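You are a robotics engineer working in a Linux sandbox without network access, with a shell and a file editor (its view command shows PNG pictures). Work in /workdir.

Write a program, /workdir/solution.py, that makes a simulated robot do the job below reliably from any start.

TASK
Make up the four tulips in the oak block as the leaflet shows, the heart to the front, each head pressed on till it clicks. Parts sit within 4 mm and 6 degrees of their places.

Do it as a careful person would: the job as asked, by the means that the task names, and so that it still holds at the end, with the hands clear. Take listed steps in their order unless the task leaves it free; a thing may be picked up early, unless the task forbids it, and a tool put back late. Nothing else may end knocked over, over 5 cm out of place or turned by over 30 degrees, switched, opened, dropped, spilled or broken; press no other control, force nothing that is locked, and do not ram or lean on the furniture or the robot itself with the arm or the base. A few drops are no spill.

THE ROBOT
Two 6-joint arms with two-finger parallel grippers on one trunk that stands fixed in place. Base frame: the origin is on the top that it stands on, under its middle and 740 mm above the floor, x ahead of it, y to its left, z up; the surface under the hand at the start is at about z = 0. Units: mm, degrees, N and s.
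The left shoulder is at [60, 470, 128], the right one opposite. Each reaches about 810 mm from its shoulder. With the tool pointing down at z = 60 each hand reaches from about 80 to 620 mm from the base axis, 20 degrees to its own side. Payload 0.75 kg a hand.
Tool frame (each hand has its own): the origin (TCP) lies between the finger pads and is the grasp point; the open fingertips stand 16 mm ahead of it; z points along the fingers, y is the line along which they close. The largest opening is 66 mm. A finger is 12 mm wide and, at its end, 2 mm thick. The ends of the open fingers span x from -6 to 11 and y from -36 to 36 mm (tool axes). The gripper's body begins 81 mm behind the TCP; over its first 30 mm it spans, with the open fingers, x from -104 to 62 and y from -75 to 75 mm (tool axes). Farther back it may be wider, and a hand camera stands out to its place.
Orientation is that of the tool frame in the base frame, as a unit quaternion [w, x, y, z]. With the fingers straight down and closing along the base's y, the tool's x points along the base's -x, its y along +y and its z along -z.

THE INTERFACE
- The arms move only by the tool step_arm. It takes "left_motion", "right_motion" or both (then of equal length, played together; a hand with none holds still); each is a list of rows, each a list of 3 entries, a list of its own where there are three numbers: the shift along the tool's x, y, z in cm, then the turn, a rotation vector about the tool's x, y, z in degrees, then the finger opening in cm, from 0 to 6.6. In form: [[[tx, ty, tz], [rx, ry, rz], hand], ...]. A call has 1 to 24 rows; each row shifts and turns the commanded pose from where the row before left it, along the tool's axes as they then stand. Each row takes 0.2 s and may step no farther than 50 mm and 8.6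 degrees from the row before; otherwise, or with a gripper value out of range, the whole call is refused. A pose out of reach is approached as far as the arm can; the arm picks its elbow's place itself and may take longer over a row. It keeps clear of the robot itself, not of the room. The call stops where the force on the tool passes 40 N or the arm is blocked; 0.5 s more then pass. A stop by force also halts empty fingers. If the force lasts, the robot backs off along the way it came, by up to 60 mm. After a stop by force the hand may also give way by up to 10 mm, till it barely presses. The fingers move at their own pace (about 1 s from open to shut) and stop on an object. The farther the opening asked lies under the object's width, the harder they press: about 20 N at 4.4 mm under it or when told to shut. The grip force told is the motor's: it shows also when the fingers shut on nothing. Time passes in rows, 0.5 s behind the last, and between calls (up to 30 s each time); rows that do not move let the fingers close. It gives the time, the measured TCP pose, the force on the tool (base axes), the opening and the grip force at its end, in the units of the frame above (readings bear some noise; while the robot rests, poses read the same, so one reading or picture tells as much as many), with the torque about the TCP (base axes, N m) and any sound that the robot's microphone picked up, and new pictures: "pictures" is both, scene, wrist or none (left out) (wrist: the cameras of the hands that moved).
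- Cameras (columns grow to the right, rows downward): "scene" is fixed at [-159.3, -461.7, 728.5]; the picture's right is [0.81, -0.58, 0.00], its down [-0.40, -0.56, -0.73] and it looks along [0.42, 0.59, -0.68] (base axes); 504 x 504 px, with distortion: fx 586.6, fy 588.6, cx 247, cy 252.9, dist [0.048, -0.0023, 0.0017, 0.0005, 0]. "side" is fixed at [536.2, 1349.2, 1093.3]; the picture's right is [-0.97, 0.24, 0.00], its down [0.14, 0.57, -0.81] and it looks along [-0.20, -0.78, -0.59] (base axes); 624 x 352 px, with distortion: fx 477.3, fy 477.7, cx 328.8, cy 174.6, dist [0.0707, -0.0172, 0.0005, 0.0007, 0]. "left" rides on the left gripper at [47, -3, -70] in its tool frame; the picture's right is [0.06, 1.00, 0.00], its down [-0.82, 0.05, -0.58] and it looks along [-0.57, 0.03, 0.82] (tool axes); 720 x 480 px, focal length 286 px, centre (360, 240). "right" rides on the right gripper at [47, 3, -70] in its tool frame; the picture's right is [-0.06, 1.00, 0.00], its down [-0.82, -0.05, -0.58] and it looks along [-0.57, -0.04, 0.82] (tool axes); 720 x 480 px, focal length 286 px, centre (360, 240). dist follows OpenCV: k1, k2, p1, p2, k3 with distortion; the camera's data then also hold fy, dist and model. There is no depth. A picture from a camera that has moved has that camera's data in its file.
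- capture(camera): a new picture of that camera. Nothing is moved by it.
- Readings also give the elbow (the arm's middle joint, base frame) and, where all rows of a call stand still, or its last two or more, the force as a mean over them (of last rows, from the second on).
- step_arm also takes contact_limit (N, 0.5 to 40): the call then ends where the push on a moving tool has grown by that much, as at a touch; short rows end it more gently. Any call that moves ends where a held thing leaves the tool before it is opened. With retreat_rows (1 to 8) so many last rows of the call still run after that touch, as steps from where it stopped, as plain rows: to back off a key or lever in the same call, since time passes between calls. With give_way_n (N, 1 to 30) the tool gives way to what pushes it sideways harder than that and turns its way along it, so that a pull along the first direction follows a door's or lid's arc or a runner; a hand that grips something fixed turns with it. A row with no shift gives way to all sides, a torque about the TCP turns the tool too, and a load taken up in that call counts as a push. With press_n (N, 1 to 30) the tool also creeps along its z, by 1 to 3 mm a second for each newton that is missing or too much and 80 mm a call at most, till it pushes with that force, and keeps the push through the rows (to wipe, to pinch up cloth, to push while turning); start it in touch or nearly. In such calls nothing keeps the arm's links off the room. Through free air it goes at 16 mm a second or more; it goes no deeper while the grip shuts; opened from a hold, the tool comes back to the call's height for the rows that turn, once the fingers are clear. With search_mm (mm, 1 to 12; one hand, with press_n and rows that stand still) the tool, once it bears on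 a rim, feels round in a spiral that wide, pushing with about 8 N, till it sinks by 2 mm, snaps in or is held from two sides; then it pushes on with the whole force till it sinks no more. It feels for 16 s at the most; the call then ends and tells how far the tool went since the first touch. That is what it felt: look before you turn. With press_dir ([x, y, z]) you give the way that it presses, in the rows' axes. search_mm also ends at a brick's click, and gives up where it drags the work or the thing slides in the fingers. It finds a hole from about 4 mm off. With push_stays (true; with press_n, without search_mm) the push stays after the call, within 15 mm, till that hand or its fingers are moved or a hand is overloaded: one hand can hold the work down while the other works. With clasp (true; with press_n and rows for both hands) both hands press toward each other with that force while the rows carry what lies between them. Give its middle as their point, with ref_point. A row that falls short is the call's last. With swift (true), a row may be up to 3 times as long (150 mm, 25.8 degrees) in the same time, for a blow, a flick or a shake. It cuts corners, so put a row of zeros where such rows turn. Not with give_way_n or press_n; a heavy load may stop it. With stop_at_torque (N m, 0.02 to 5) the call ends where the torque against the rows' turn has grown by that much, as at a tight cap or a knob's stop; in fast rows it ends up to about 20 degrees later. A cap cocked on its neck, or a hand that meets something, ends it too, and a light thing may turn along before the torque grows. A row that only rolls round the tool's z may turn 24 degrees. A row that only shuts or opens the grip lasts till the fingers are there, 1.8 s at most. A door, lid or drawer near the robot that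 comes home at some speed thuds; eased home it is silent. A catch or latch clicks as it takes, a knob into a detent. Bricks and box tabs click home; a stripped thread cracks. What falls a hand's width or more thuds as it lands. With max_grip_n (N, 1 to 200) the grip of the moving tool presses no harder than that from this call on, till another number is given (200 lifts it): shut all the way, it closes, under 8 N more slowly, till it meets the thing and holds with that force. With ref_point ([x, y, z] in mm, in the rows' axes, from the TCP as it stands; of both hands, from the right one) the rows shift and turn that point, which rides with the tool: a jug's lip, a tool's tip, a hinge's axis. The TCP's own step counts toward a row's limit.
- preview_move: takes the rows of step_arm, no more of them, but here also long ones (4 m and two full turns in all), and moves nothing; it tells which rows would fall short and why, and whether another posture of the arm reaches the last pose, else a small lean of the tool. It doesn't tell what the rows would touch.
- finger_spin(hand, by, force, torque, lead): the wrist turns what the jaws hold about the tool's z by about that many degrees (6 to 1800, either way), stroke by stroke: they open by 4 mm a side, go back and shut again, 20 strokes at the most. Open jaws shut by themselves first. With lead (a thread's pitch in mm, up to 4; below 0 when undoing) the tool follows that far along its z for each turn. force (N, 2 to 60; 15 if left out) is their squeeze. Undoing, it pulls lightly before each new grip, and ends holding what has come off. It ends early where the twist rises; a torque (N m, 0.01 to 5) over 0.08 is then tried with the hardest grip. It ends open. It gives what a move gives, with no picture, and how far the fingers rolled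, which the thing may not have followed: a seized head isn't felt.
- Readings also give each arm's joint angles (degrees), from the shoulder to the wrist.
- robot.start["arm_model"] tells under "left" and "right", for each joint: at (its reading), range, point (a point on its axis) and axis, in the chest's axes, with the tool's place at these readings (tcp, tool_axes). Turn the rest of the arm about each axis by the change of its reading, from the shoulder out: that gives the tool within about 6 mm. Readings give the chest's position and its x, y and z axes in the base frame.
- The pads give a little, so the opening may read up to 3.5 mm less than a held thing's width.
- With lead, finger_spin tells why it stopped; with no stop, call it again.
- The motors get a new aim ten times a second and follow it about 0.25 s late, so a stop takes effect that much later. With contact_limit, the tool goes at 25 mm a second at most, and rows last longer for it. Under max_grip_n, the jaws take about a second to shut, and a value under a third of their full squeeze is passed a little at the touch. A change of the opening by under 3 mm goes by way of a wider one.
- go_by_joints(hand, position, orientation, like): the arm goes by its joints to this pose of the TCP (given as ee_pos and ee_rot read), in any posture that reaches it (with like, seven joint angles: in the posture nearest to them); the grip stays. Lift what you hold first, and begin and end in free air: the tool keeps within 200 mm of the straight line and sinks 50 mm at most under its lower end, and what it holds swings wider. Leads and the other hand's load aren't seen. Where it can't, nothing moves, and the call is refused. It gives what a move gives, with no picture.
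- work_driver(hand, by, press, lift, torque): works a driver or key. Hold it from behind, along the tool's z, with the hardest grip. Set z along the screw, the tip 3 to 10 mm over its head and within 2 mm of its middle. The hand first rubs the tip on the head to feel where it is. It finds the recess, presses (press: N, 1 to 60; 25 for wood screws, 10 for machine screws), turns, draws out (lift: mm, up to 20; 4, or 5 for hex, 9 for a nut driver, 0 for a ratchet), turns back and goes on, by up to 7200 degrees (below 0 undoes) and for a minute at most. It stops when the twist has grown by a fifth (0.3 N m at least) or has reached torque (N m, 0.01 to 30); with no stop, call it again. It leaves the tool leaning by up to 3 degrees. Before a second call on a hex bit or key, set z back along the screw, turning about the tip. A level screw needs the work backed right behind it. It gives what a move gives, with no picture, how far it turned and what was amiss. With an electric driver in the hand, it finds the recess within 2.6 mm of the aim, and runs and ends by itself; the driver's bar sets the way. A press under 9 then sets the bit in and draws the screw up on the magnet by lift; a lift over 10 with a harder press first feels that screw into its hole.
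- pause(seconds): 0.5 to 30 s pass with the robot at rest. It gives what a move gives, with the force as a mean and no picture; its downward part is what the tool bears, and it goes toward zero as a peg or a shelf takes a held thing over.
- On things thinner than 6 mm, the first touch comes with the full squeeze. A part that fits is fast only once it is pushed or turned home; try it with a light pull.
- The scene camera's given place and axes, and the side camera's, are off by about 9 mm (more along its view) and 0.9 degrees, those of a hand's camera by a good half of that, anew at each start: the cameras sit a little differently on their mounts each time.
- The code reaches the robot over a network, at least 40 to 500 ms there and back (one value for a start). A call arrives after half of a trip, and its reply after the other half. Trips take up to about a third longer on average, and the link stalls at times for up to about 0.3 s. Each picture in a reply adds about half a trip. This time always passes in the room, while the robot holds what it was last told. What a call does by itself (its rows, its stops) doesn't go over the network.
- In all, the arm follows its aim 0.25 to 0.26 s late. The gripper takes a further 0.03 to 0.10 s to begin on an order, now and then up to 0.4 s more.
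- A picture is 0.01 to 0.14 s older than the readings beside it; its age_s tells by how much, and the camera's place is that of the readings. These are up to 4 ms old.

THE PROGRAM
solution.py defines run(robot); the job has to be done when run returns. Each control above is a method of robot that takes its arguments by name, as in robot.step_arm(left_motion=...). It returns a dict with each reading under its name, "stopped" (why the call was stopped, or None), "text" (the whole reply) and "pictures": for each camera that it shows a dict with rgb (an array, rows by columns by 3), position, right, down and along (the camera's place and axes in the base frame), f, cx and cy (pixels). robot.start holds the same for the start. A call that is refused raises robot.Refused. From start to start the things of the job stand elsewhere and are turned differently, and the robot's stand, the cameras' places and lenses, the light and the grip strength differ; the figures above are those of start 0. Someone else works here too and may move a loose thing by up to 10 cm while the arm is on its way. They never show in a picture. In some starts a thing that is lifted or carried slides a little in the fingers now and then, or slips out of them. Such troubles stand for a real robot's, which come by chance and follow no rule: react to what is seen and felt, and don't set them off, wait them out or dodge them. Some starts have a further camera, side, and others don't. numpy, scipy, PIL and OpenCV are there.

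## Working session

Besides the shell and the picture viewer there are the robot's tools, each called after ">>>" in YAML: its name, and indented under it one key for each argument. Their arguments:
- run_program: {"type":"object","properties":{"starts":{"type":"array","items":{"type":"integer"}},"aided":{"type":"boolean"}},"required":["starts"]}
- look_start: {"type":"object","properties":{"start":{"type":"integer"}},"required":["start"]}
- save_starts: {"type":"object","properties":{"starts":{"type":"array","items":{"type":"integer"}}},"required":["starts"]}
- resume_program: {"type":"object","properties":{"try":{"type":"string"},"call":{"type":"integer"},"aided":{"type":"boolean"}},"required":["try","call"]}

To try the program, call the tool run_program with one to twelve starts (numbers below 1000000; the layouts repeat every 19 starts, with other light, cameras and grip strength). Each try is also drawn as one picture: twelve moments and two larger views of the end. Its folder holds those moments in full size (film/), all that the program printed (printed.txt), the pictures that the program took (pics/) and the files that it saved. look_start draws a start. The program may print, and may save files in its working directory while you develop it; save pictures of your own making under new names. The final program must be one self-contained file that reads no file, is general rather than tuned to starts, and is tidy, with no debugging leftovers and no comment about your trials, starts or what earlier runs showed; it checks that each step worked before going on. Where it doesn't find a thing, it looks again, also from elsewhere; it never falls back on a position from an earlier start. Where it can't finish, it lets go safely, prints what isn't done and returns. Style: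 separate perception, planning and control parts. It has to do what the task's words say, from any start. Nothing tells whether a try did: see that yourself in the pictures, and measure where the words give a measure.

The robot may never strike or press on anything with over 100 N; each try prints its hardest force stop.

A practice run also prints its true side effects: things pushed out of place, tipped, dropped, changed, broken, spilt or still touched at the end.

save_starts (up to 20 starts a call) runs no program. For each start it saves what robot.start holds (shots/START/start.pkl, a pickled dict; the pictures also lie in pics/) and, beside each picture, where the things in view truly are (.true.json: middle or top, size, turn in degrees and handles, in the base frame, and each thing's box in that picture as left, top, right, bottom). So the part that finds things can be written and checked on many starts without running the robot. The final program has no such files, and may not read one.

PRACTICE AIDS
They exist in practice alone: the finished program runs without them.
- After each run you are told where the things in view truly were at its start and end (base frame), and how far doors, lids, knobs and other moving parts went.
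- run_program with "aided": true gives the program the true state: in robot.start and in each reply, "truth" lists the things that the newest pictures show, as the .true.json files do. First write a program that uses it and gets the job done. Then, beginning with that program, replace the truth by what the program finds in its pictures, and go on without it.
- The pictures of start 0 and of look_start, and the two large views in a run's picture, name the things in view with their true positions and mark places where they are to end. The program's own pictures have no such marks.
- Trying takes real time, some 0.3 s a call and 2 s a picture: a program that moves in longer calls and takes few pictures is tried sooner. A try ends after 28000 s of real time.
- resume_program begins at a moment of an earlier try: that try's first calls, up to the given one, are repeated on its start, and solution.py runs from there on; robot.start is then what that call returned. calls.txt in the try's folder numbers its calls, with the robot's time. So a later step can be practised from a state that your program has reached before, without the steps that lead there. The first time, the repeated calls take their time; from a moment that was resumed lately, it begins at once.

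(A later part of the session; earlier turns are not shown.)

```bash
cd /workdir && wc -l w/*.py && cat build.sh && ls runs | tail -20
```

```text
    72 w/dev.py
   366 w/s0_geometry.py
   316 w/s1_camera.py
   613 w/s2_parts.py
   622 w/s3_planning.py
   265 w/s4_control.py
   179 w/s5_job.py
   585 w/s6_job.py
    31 w/x_collect.py
    56 w/x_data.py
    16 w/x_hyst.py
    12 w/x_leaf.py
    12 w/x_stem.py
  3145 total
#!/bin/sh
# usage: build.sh [experiment file]
cd /workdir/w; cat s[0-9]*.py $1 dev.py > ../solution.py; python3 -m py_compile ../solution.py
019_start0
019_start12
019_start2
019_start5
020_start0
020_start20
020_start22
020_start23
020_start25
020_start26
020_start27
020_start28
020_start31
020_start32
020_start35
020_start5
021_start10
021_start2
021_start7
021_start8
```

```bash
cd /workdir && cat w/s6_job.py
```

```text
# =============================================================================================
# The job: handling
# =============================================================================================

class Hands:
    """Picks parts up and puts them on their seats. One hand works while the other's camera watches."""

    def __init__(self, rig, table):
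        self.rig, self.table = rig, table
        self.random = np.random.default_rng(0)
        # After setbacks, chance has a say in the choice of grasps and ways, so that others get tried.
        self.setbacks = 0

    @property
    def planner(self):
        return Planner(self.rig.models, self.rig.scene, self.table.block, lambda: self.random.uniform(0.0, 1.5 * self.setbacks))

    def grasp(self, arm, part, grasp):
        rig = self.rig
        rig.prepare(arm, part.width + 14.0)
        rig.travel(arm, backed(part.pose @ hand_on(grasp), 50))
        fit = find_again(rig.look(arm), part)
        moved = length(place(fit.pose, Z * grasp.height) - place(part.pose, Z * grasp.height))
        note("again", fit.support, moved, fit.pose)
        if fit.support > 0.4 and moved < 6:
            self.table.put(part, fit.pose)
        elif not part.fitted:
            self.table.put(part, None)
            raise Trouble(f"the {part.name} is no longer where it was")
        tool = part.pose @ hand_on(grasp)
        rig.slide(arm, backed(tool, 30), backed(tool, 8))
        rig.settle(arm, tool, 1.0, weights=(1.0, 1.0, 1.0))
        if grasp.depth == FINGER_TIPS:
            # The fingers go on until their tips touch what the part lies on.
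            rig.slide(arm, backed(tool, -4.0), pace=2.0, learn=0.0)
        arm.part, arm.held, arm.source = part, inverse(hand_on(grasp)), None
        width = rig.grip(arm, 0.0, 20.0)
        note("gripped", width, arm.tool[:3, 3] - tool[:3, 3])
        if not 0.6 * part.width < width < part.width + 4:
            self.let_go(arm)
            self.table.put(part, part.pose if part.fitted else None)
            raise Trouble(f"the fingers missed the {part.name}")
        self.table.put(part, None)

    def lift(self, model, part, grasp):
        arm = self.rig.arm_of(model)
        self.grasp(arm, part, grasp)
        start, axis = arm.tool, (arm.tool @ arm.held)[:3, 2]
        self.rig.slide(arm, shifted(start, 22 * (axis if axis[2] > 0.9 else Z)), pace=4.0, learn=0.3)
        self.rig.slide(arm, shifted(arm.tool, Z * 23))
        return arm, start

    def take(self, parts, seat):
        """Sees to it that a hand holds one of these parts; returns that arm."""
        for arm in self.rig.arms:
            if arm.part in parts:
                return arm
        for part in parts:
            if part.pose is None:
                self.table.search(part)
        try:
            plan = self.planner.pick(parts, seat)
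        except NoRoom:
            self.shift_one(parts)
            raise
        arm, start = self.lift(*plan)
        arm.source = start if isinstance(arm.part, Stem) else None
        return arm

    def shift_one(self, parts):
        """Moves one of these parts to a clear place; if none can be grasped at all, they are to be looked at anew."""
        try:
            plan = self.planner.pick(parts, grasps=loose_grasps_for(parts[0]))
        except NoRoom:
            for part in parts:
                self.table.put(part, None)
            raise
        self.put_down(self.lift(*plan)[0])

    def let_go(self, arm, pose=None):
        """Opens the fingers and draws the hand back; the part is then at this pose, or where the hand had it."""
        part, pose = arm.part, arm.tool @ arm.held if pose is None else pose
        self.rig.grip(arm, part.width + 10.0)
        arm.part = None
        self.table.put(part, pose)
        self.rig.draw_back(arm, part)

    def put_down(self, arm):
        """Returns the held part to its source, or lays it on the table if it has none."""
        part = arm.part
        tool = self.planner.laying(arm.model, part, arm.held) if arm.source is None else shifted(arm.source, Z * 2)
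        note("put down", part.name, tool @ arm.held)
        self.rig.park(self.rig.other(arm))
        self.rig.travel(arm, shifted(tool, Z * 45))
        self.rig.slide(arm, tool, pace=4.0, learn=0.0)
        self.let_go(arm)
        self.table.put(part, None)

    def bring(self, arm, seat):
        """Takes the held part over a seat; returns the way, and the poses from which the other hand can watch."""
        rig = self.rig
        try:
            way, watches = self.planner.fitting(arm.model, arm.part, arm.held, seat)
        except NoRoom:
            self.put_down(arm)
            raise
        note("way", way.cost, bearing(way.tool[:3, 2]), way.depth, arm.model.reach(way.tool))
        rig.park(rig.other(arm))
        rig.grip(rig.other(arm), WIDE_OPEN)
        rig.travel(arm, shifted(way.tool, Z * 2 * HOVER))
        return way, watches

    def see_held(self, arm, views, play):
        """Measures anew how the part sits in the hand; returns whether it was seen."""
        pads = arm.tool @ frame(origin=(PAD_MIDDLE, 0.0, 7.0))
        fit = find_held(views, arm.part, arm.tool @ arm.held, pads, play)
        change = inverse(pads) @ fit.pose @ inverse(arm.tool @ arm.held) @ pads
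        note("held", fit.support, change[:3, 3], turn_vector(change))
        if fit.support > 0.35:
            arm.held = inverse(arm.tool) @ fit.pose
            if abs(turn_vector(change)[1]) > 9:
                arm.source = None
                raise Trouble(f"the {arm.part.name} has turned in the fingers")
        return fit.support > 0.35

    def over(self, arm, seat, gap):
        """The tool pose that has the held part in line with a seat, its foot so far above it."""
        part = arm.tool @ arm.held
        return frame(turn_onto(part[:3, 2], seat[:3, 2]) @ part[:3, :3], place(seat, Z * gap)) @ inverse(arm.held)

    def line_up(self, arm, find_seat, gaps):
        """Corrects the hand by both cameras until the part is right over its seat; returns the seat or None."""
        rig, unseen = self.rig, 0
        for attempt in range(9):
            views = rig.look(arm, rig.other(arm))
            if not arm.holds:
                raise Trouble(f"the {arm.part.name} has slipped")
            seat = find_seat(views)
            if seat is None or not self.see_held(arm, views, 1.0 if attempt == unseen else 0.4):
                note("unseen", seat)
                unseen += 1
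                if unseen > 1 + attempt // 3:
                    break
                continue
            off = inverse(seat) @ arm.tool @ arm.held
            aside, lean = length(off[:2, 3]), angle_between(off[:3, 2], Z)
            note("off", off[:3, 3], lean, seat)
            if aside < 0.5 + 0.07 * attempt and lean < 2.5 + 0.2 * attempt and off[2, 3] < gaps[1] + 2:
                return seat
            rough = aside > 2.5 or lean > 5
            rig.settle(arm, self.over(arm, seat, gaps[0 if rough else 1]), 0.8 if rough else 0.45, arm.foot, tries=4)
        return None

    def depth(self, arm, seat):
        return -place(inverse(seat) @ arm.tool, arm.foot)[2]

    def lower(self, arm, seat, depths, rubbing=True):
        """Lowers the held part in small steps and rubs it in where it lags; returns how deep it has got."""
        start = self.over(arm, seat, 0.0)
        for depth in depths:
            self.rig.nudge(arm, shifted(start, -seat[:3, 2] * depth), arm.foot, (1.0, 1.0, 0.7), 0.0)
            note("lower", depth, place(inverse(seat) @ arm.tool, arm.foot), arm.force)
            if rubbing and self.depth(arm, seat) < depth - 2.5:
                self.rig.rub(arm, arm.foot, 1.5)
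                note("rubbed", depth, place(inverse(seat) @ arm.tool, arm.foot), arm.force)
            if self.depth(arm, seat) < depth - 4.5:
                break
        return self.depth(arm, seat)

    def hover(self, arm, seat):
        """Raises the held part off its seat."""
        raised = self.over(arm, seat, 10.0)
        self.rig.slide(arm, raised, pace=4.0, learn=0.0)
        self.rig.settle(arm, raised, 2.0, arm.foot, (1.0, 1.0, 1.0), tries=3)

    def click_on(self, arm, top, find_top):
        """Sets the held head on a stem's pin and presses it home; returns whether it is on the pin."""
        rig, head, snaps = self.rig, arm.part, self.rig.snaps
        self.lower(arm, top, (0.0, 1.5, 3.0), rubbing=False)
        if rig.snaps == snaps:
            views = rig.look(arm, rig.other(arm))
            seen = find_top(views)
            note("in touch", seen is not None and (inverse(seen) @ arm.tool @ arm.held)[:3, 3])
            if seen is not None and self.see_held(arm, views, 0.4) and length(place(inverse(seen) @ arm.tool, arm.foot)[:2]) > 1.2:
                return False
            rig.press(arm, 20.0, 11.0 - self.depth(arm, top))
        if rig.snaps == snaps:
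            # A head that has caught on the pin takes the stem up with it.
            self.hover(arm, top)
            if find_top(rig.look(arm, rig.other(arm))) is not None:
                return False
            note("caught")
            self.lower(arm, top, (-4.0, 0.0, 3.0), rubbing=False)
            rig.press(arm, 25.0, 11.0 - self.depth(arm, top))
        note("seated", self.depth(arm, top), rig.snaps - snaps)
        rig.relax(arm)
        head.secured = rig.snaps > snaps
        return True

    def mate(self, arm, seat, find_seat, enter):
        """Gets the held part started on its seat by enter(measured seat); returns that frame and the way."""
        rig = self.rig
        way, watches = self.bring(arm, seat)
        try:
            for watch in rig.visit(rig.other(arm), watches):
                note("watch", bearing(watch[:3, 2]), angle_between(watch[:3, 2], -Z), rig.other(arm).model.reach(watch))
                rig.slide(arm, shifted(way.tool, Z * HOVER), pace=5.0)
                for _ in range(3):
                    found = self.line_up(arm, find_seat, (10.0, 3.5))
                    if found is None:
                        break
                    if enter(found):
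                        return found, way
                    self.hover(arm, found)
            raise Trouble(f"the {arm.part.name} would not go on")
        except Trouble:
            if not arm.holds:
                # A part that slips over its seat may well have fallen onto it.
                return seat.pose, None
            rig.slide(arm, shifted(arm.tool, Z * (2 * HOVER + self.depth(arm, seat.pose))), pace=5.0, learn=0.0)
            raise

    def regrasp(self, part, lift=0.0):
        """Takes hold of a fitted part, so much higher up than usual; returns the arm."""
        grasps = [grasp._replace(height=grasp.height + lift) for grasp in grasps_for(part) if grasp.depth < FINGER_TIPS]
        model, _, grasp = self.planner.pick([part], grasps=grasps)
        self.grasp(self.rig.arm_of(model), part, grasp)
        return self.rig.arm_of(model)

    def push_home(self, part, excess):
        """Takes hold of a stem or a leaf that sits too high, and pushes it down."""
        home = shifted(part.pose, -Z * excess)
        arm = self.regrasp(part, BLOCK_TOP + 12 - part.pose[2, 3] if isinstance(part, Stem) else 0.0)
        try:
            self.rig.slide(arm, shifted(arm.tool, -Z * min(excess, 20.0)), pace=4.0, learn=0.0)
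            self.rig.press(arm, 2.5, 8.0)
            self.rig.relax(arm)
        finally:
            self.let_go(arm, home)

    def leave_upright(self, arm, stem, leaf):
        """Tilts the stem by its held head until that is over the hole, and lets go."""
        try:
            if arm.holds:
                # The leaf's weight tends to tip the stem its way.
                bias = -heading(leaf_direction(leaf.pose))
                lean = place(arm.tool, arm.foot) - stem.pose[:3, 3]
                about = frame(origin=stem.pose[:3, 3])
                note("upright", lean)
                self.rig.settle(arm, about @ frame(turn_onto(lean, Z * lean[2] + bias)) @ inverse(about) @ arm.tool, 0.7, arm.foot)
        finally:
            self.let_go(arm, shifted(stem.pose, Z * stem.shoulder))

    def swing(self, leaf, angle):
        """Turns a leaf on its stem by swinging the hand that holds its collar; returns whether the last grip squared it."""
        rig, foot, direction = self.rig, leaf.pose[:3, 3] * (1, 1, 0) + Z * BLOCK_TOP, leaf_direction(leaf.pose)
        _, model, pitch, strokes = min(self.planner.swings(leaf, foot, direction, angle),
                                       key=lambda swing: swing[0] + length(rig.arm_of(swing[1]).tool[:3, 3] - foot) / 1500)
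        arm, at = rig.arm_of(model), strokes[0][0]
        note("swing", angle, arm.side, pitch, strokes)

        def arc(first, last):
            return [collar_hand(foot, azimuth, pitch) for azimuth in np.linspace(first, last, int(abs(last - first) / 4) + 2)[1:]]

        start = collar_hand(foot, at, pitch)
        rig.prepare(arm, leaf.width + 11.0)
        rig.travel(arm, backed(start, rig.space(arm, ignore=[leaf.name]).retreat(start)))
        rig.slide(arm, backed(start, 20), backed(start, 8))
        try:
            for first, last in strokes:
                if first != at:
                    rig.slide(arm, *arc(at, first), learn=0.3)
                rig.settle(arm, collar_hand(foot, first, pitch), 1.0, weights=(1.0, 1.0, 1.0))
                width = rig.grip(arm, 0.0, 10.0)
                note("collar", width)
                rig.slide(arm, *arc(first, last), learn=0.0)
                note("swung", arm.tool[:3, 3] - collar_hand(foot, last, pitch)[:3, 3], bearing(arm.tool[:3, 2]) - last, arm.width, arm.force)
                rig.grip(arm, leaf.width + 11.0)
                at = last
        finally:
            rig.grip(arm, leaf.width + 11.0)
            rig.draw_back(arm, leaf)
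        self.table.put(leaf, flat_frame(*foot[:2], direction + angle, BLOCK_TOP))
        return width > 0.6 * leaf.width and off_flats(at - direction - angle) < 1.0

    def move_block(self, hold, steps):
        """Squeezes the block between both hands and takes it through these poses, with these pitches of the hands."""
        rig, block = self.rig, self.table.block
        steps = [(block, steps[0][1])] + (steps[1:] or steps)

        def carry(steps, force, gap=0.0):
            rig.carry({arm: [end_hand(pose, hold, arm.side, pitches[k], gap) for pose, pitches in steps] for k, arm in enumerate(rig.arms)},
                      {arm: [pose[:3, 0] * hold.left_end * force * (2 * k - 1) for pose, _ in steps] for k, arm in enumerate(rig.arms)})

        def span():
            left, right = (place(arm.tool, (PAD_MIDDLE, 0.0, -2.0)) for arm in rig.arms)
            return flat_frame(*(left + right)[:2] / 2, bearing(left - right))

        rig.park(rig.right)
        besides = {arm: end_hand(block, hold, arm.side, pitch, 7.0) for arm, pitch in zip(rig.arms, steps[0][1])}
        for arm, beside in besides.items():
            rig.grip(arm, 0.0, 10.0)
            rig.travel(arm, backed(beside, 32))
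        if not holes_agree(rig.look(*rig.arms), place(block, HOLES)):
            raise Trouble("the block has been moved")
        for arm, beside in besides.items():
            rig.slide(arm, beside, pace=8.0)
            rig.settle(arm, beside, 1.5, weights=(1.0, 1.0, 1.0), tries=2)
        try:
            for force in (0.0, 6.0, 11.0):
                carry(steps[:1], force)
            grip = inverse(span()) @ block
            note("squeezed", grip, rig.left.force, rig.right.force, rig.left.tool[:3, 3], rig.right.tool[:3, 3])
            carry([(between(a, b, share), np.multiply(p, 1 - share) + np.multiply(q, share))
                   for (a, p), (b, q) in zip(steps, steps[1:]) for share in (1 / 3, 2 / 3, 1.0)], 11.0)
            goal, pitches = steps[-1]
            lead = np.zeros(3)
            for _ in range(4):
                behind = inverse(span() @ grip) @ goal
                lag = np.r_[behind[:2, 3], bearing(behind[:3, 0])]
                note("lag", lag, span() @ grip, rig.left.force, rig.right.force)
                if length(lag * (0.3, 0.3, 1.0)) < 1.0:
                    break
                lead = np.clip(lead + 0.7 * lag, -8.0, 8.0)
                carry([(goal @ flat_frame(*lead), pitches)] * 2, 11.0)
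            self.table.put_block(span() @ grip)
            carry([(self.table.block, pitches)] * 2, 0.0, 6.0)
        finally:
            for arm in rig.arms:
                rig.slide(arm, backed(arm.tool, 32), pace=9.0, learn=0.3)


# =============================================================================================
# The job: the leaflet's steps
# =============================================================================================

class Job:
    def __init__(self, robot):
        self.rig = Rig(robot, Scene())
        self.table = Table(self.rig)
        self.hands = Hands(self.rig, self.table)
        self.leaves = [None] * len(HOLES)
        self.verdicts = []

    def persist(self, step, *arguments):
        """Tries a step until it has worked."""
        for setbacks in range(8):
            self.hands.setbacks = setbacks
            try:
                if setbacks:
                    self.regroup(setbacks % 3 == 0)
                return step(*arguments)
            except Trouble as trouble:
                reason = trouble
                note("SETBACK", step.__name__, arguments, str(trouble))
        raise reason

    def regroup(self, afresh):
        """After a setback: forgets a part that has slipped, and puts one that is held back if asked to start afresh."""
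        for arm in self.rig.arms:
            if arm.holds and afresh:
                self.hands.put_down(arm)
            elif arm.part is not None and not arm.holds:
                arm.part.last_seen = place(arm.tool @ arm.held, arm.part.probes[:, :3].mean(0))
                arm.part = None

    def unfit(self, part):
        part.fitted = part.secured = False
        self.table.put(part, None)
        raise Trouble(f"the {part.name} is not in its place")

    def missing_at(self, block, within):
        """How many parts could not be fitted with the block at this pose; near places share a verdict."""
        table = self.table
        if all(length(spot - block[:2, 3]) > within for spot, _ in self.verdicts):
            self.verdicts.append((block[:2, 3], rehearse(self.rig.models, table.scene, block, table.stems, table.leaves, table.heads)))
        return min(self.verdicts, key=lambda verdict: length(verdict[0] - block[:2, 3]))[1]

    def turn_block(self):
        """Brings the block, heart to the front, to a place where all the parts can be fitted."""
        rig, table, bearable = self.rig, self.table, 0
        for stroke in range(8):
            rig.prepare(rig.right)
            table.seek_block(rig.right)
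            askew = abs(wrap(bearing(table.block[:3, 0]) - HEART_TO_FRONT))
            note("block", table.block, askew)
            tell("oak block")
            if askew < 2.0 + 0.2 * stroke and (stroke > 5 or self.missing_at(table.block, 2.0) <= bearable):
                return
            spaces = [rig.space(arm, 0.0, ignore=["block"], other=NO_BALLS) for arm in rig.arms]
            planner, ways = BlockPlanner(spaces, rig.scene.obstacles(["block", "table"]), table.block), []
            while len(ways) < 8 and all(missing > bearable for missing, _ in ways):
                planner.shunned = [spot for spot, missing in self.verdicts if missing > bearable]
                way = planner.search()
                ways.append((self.missing_at(planner.pose(way[-1][0]), 8.0), way))
            bearable, way = min(ways, key=lambda pair: pair[0])
            note("stroke", bearable, len(way), planner.pose(way[-1][0]))
            self.hands.move_block(*planner.first_stroke(way))
        raise Trouble("the block could not be turned")

    def insert_stem(self, number):
        hands, table = self.hands, self.table
        stem = table.stems[number]
        if hands.setbacks and not any(other.fitted for other in table.stems) and not any(arm.holds for arm in self.rig.arms):
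            # The block may have been moved since it was turned.
            self.turn_block()
        seat = seat_for(stem, table.block, number)
        if not stem.fitted:
            arm = hands.take([stem], seat)
            hole, way = hands.mate(arm, seat, lambda views: find_hole(views, seat.pose),
                                   lambda hole: hands.lower(arm, hole, (-1, 2, 5, 8, 11)) > 7)
            if way:
                self.rig.slide(arm, hands.over(arm, hole, -way.depth), pace=3.0, learn=0.0)
            stem.fitted = True
            hands.let_go(arm, frame(origin=(*hole[:2, 3], BLOCK_TOP - HOLE_DEPTH)))
        self.check_stem(stem)

    def check_stem(self, stem):
        top = place(stem.pose, Z * stem.shoulder)
        excesses = (stem_excess(view, stem) for view in self.table.close_looks(top, (55, 65), 2, [stem]))
        excess = next((excess for excess in excesses if excess is not None), None)
        note("stem excess", excess)
        if excess is None:
            self.unfit(stem)
        if excess > 3.5:
            self.table.put(stem, shifted(stem.pose, Z * excess))
            self.hands.push_home(stem, excess)
            raise Trouble(f"the {stem.name} stood too high")

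    def top_of(self, number):
        stem = self.table.stems[number]
        return stem.pose @ frame(origin=Z * stem.size)

    def thread_leaf(self, number):
        hands, table, stem = self.hands, self.table, self.table.stems[number]
        seat = seat_for(table.leaves[0], table.block, number)._replace(pose=self.top_of(number))
        if self.leaves[number] is None:
            arm = hands.take([leaf for leaf in table.leaves if not leaf.fitted], seat)
            leaf = arm.part
            top, way = hands.mate(arm, seat, lambda views: find_stem_top(views, stem),
                                  lambda top: hands.lower(arm, top, (0, 3, 6, 9, 13)) > 8)
            foot = shifted(stem.pose, Z * HOLE_DEPTH)
            self.leaves[number], leaf.fitted = leaf, True
            try:
                if way:
                    line = frame(turn_onto(Z, top[:3, 3] - foot[:3, 3]), top[:3, 3])
                    self.rig.slide(arm, hands.over(arm, line, -way.depth), pace=6.0, learn=0.0)
                    note("down", place(inverse(line) @ arm.tool, arm.foot), arm.force)
            finally:
                hands.let_go(arm, foot @ flat_frame(0, 0, bearing((arm.tool @ arm.held)[:3, 0])))
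        self.point_leaf(number)

    def see_tulip(self, number):
        """Measures a threaded leaf, and the lean of the head if that is on; returns by how much the leaf has yet to be turned."""
        table, leaf, stem, head = self.table, self.leaves[number], self.table.stems[number], self.table.heads[number]
        hole, views = shifted(stem.pose, Z * HOLE_DEPTH), []
        for view in table.close_looks(hole[:3, 3] + Z * 42, (25, 40, 55, 65), 3, [leaf, stem]):
            views.append(view)
            if len(views) >= 3:
                block = refit_block(views, table.block)
                leaning = find_lean(views, stem) if head.fitted else None
                fit = find_threaded_leaf(views, hole, stem.size - HOLE_DEPTH)
                if fit:
                    table.put_block(block.pose if block.support > 0.15 else table.block)
                    table.put(leaf, fit.pose)
                    if leaning is not None:
                        table.put(head, leaning @ frame(origin=Z * stem.shoulder))
                        note("lean", leaning[:2, 2] * (stem.shoulder + HEAD_MIDDLE))
                        tell(head.colour + " tulip head", "oak block")
                    error = wrap(bearing(table.block[:3, 0]) + LEAF_DIRECTIONS[number] - leaf_direction(fit.pose))
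                    note("leaf", number, error, fit.support, leaf_direction(fit.pose), block.support, bearing(block.pose[:3, 0]), fit.pose)
                    tell_leaf(hole)
                    return error
        if leaf.secured:
            raise Trouble(f"leaf {number + 1} is not to be seen")
        self.leaves[number] = None
        self.unfit(leaf)

    def point_leaf(self, number):
        leaf, trim, squared = self.leaves[number], 0.0, False
        for attempt in range(8):
            error = self.see_tulip(number)
            if leaf.pose[2, 3] > BLOCK_TOP + 3.5:
                self.hands.push_home(leaf, leaf.pose[2, 3] - BLOCK_TOP)
            elif abs(error) < 3.0 + 0.25 * attempt and (leaf.secured or attempt > 1):
                leaf.secured = True
                return
            else:
                # Where the pictures and the fingers' squaring disagree a little, the leaf is set between the two.
                trim = trim + error / 2 if squared and abs(error) < 6.0 else 0.0
                leaf.secured = squared = self.hands.swing(leaf, error + trim)
        raise Trouble(f"leaf {number + 1} could not be pointed the right way")

    def press_head(self, number):
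        hands, stem, head = self.hands, self.table.stems[number], self.table.heads[number]
        seat = seat_for(head, self.table.block, number)._replace(pose=self.top_of(number))

        def find_top(views):
            top = find_stem_top(views, stem)
            return None if top is None else shifted(top, -Z * max(0.0, top[2, 3] - seat.pose[2, 3] - 2.0))

        if not head.fitted:
            arm = hands.take([head], seat)
            hands.mate(arm, seat, find_top, lambda top: hands.click_on(arm, top, find_top))
            head.fitted = True
            hands.leave_upright(arm, stem, self.leaves[number])
        if not head.secured:
            self.see_head(number)
            self.reset_head(number)
        if not head.secured and self.see_head(number) > 2.0:
            raise Trouble(f"the {head.name} has not clicked")
        head.secured = True

    def see_head(self, number):
        """Measures a head on its stem; returns how much too high it sits."""
        table, head, stem, views = self.table, self.table.heads[number], self.table.stems[number], []
        for view in table.close_looks(self.top_of(number)[:3, 3], (60, 70), 2, [head, stem]):
            views.append(view)
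            shoulder = find_shoulder(views, stem) if len(views) >= 2 else None
            fit = None if shoulder is None else fit_part(views, head, shoulder, [1, 1, 0.01, 1.5, 1.5, 3], (9, 5, 3, 2))
            if fit and fit.support > 0.35:
                table.put(head, fit.pose)
                note("head", number, fit.support, fit.pose[2, 3] - shoulder[2, 3])
                return fit.pose[2, 3] - shoulder[2, 3]
        self.unfit(head)

    def reset_head(self, number):
        """Takes hold of a head on its stem, presses it if it has not clicked, and stands the tulip upright."""
        rig, head = self.rig, self.table.heads[number]
        arm, snaps = self.hands.regrasp(head), rig.snaps
        try:
            if not head.secured:
                rig.press(arm, 25.0, 10.0)
                rig.relax(arm)
                head.secured = rig.snaps > snaps
        finally:
            self.hands.leave_upright(arm, self.table.stems[number], self.leaves[number])

    def check_tulip(self, number):
        """Looks at a finished tulip, and sets its leaf and its lean right."""
        stem, head = self.table.stems[number], self.table.heads[number]
        for attempt in range(4):
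            self.point_leaf(number)
            if length((place(head.pose, Z * HEAD_MIDDLE) - stem.pose[:3, 3])[:2]) < 2.8 + 0.6 * attempt:
                return
            self.reset_head(number)

    def steps(self):
        """The leaflet's steps in their order, then a last look at what the later ones may have upset."""
        yield "looking over the table", self.table.survey
        yield "turning the block", self.turn_block
        for number in STEM_ORDER:
            yield f"stem {number + 1}", self.insert_stem, number
        for number in LEAF_ORDER:
            yield f"leaf {number + 1}", self.thread_leaf, number
        for number in HEAD_ORDER:
            yield f"the {HEAD_COLOURS[number]} head", self.press_head, number
        for number in range(len(HOLES)):
            yield f"the last check of tulip {number + 1}", self.check_tulip, number

    def clear_hands(self):
        for arm in self.rig.arms:
            for move in [self.hands.put_down] * arm.holds + [self.rig.park]:
                try:
                    move(arm)
                except Trouble as trouble:
                    print(f"The {arm.side} hand could not be cleared: {trouble}")


def run(robot):
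    job = Job(robot)
    steps = list(job.steps())
    for k, (name, step, *arguments) in enumerate(steps):
        try:
            job.persist(step, *arguments)
            job.done = k + 1
            checkpoint(job, name)
        except Trouble as trouble:
            print(f"Stopped because {trouble}. Not done: {', '.join(name for name, *_ in steps[k:])}.")
            break
    else:
        print("The four tulips are made up.")
    job.clear_hands()
```

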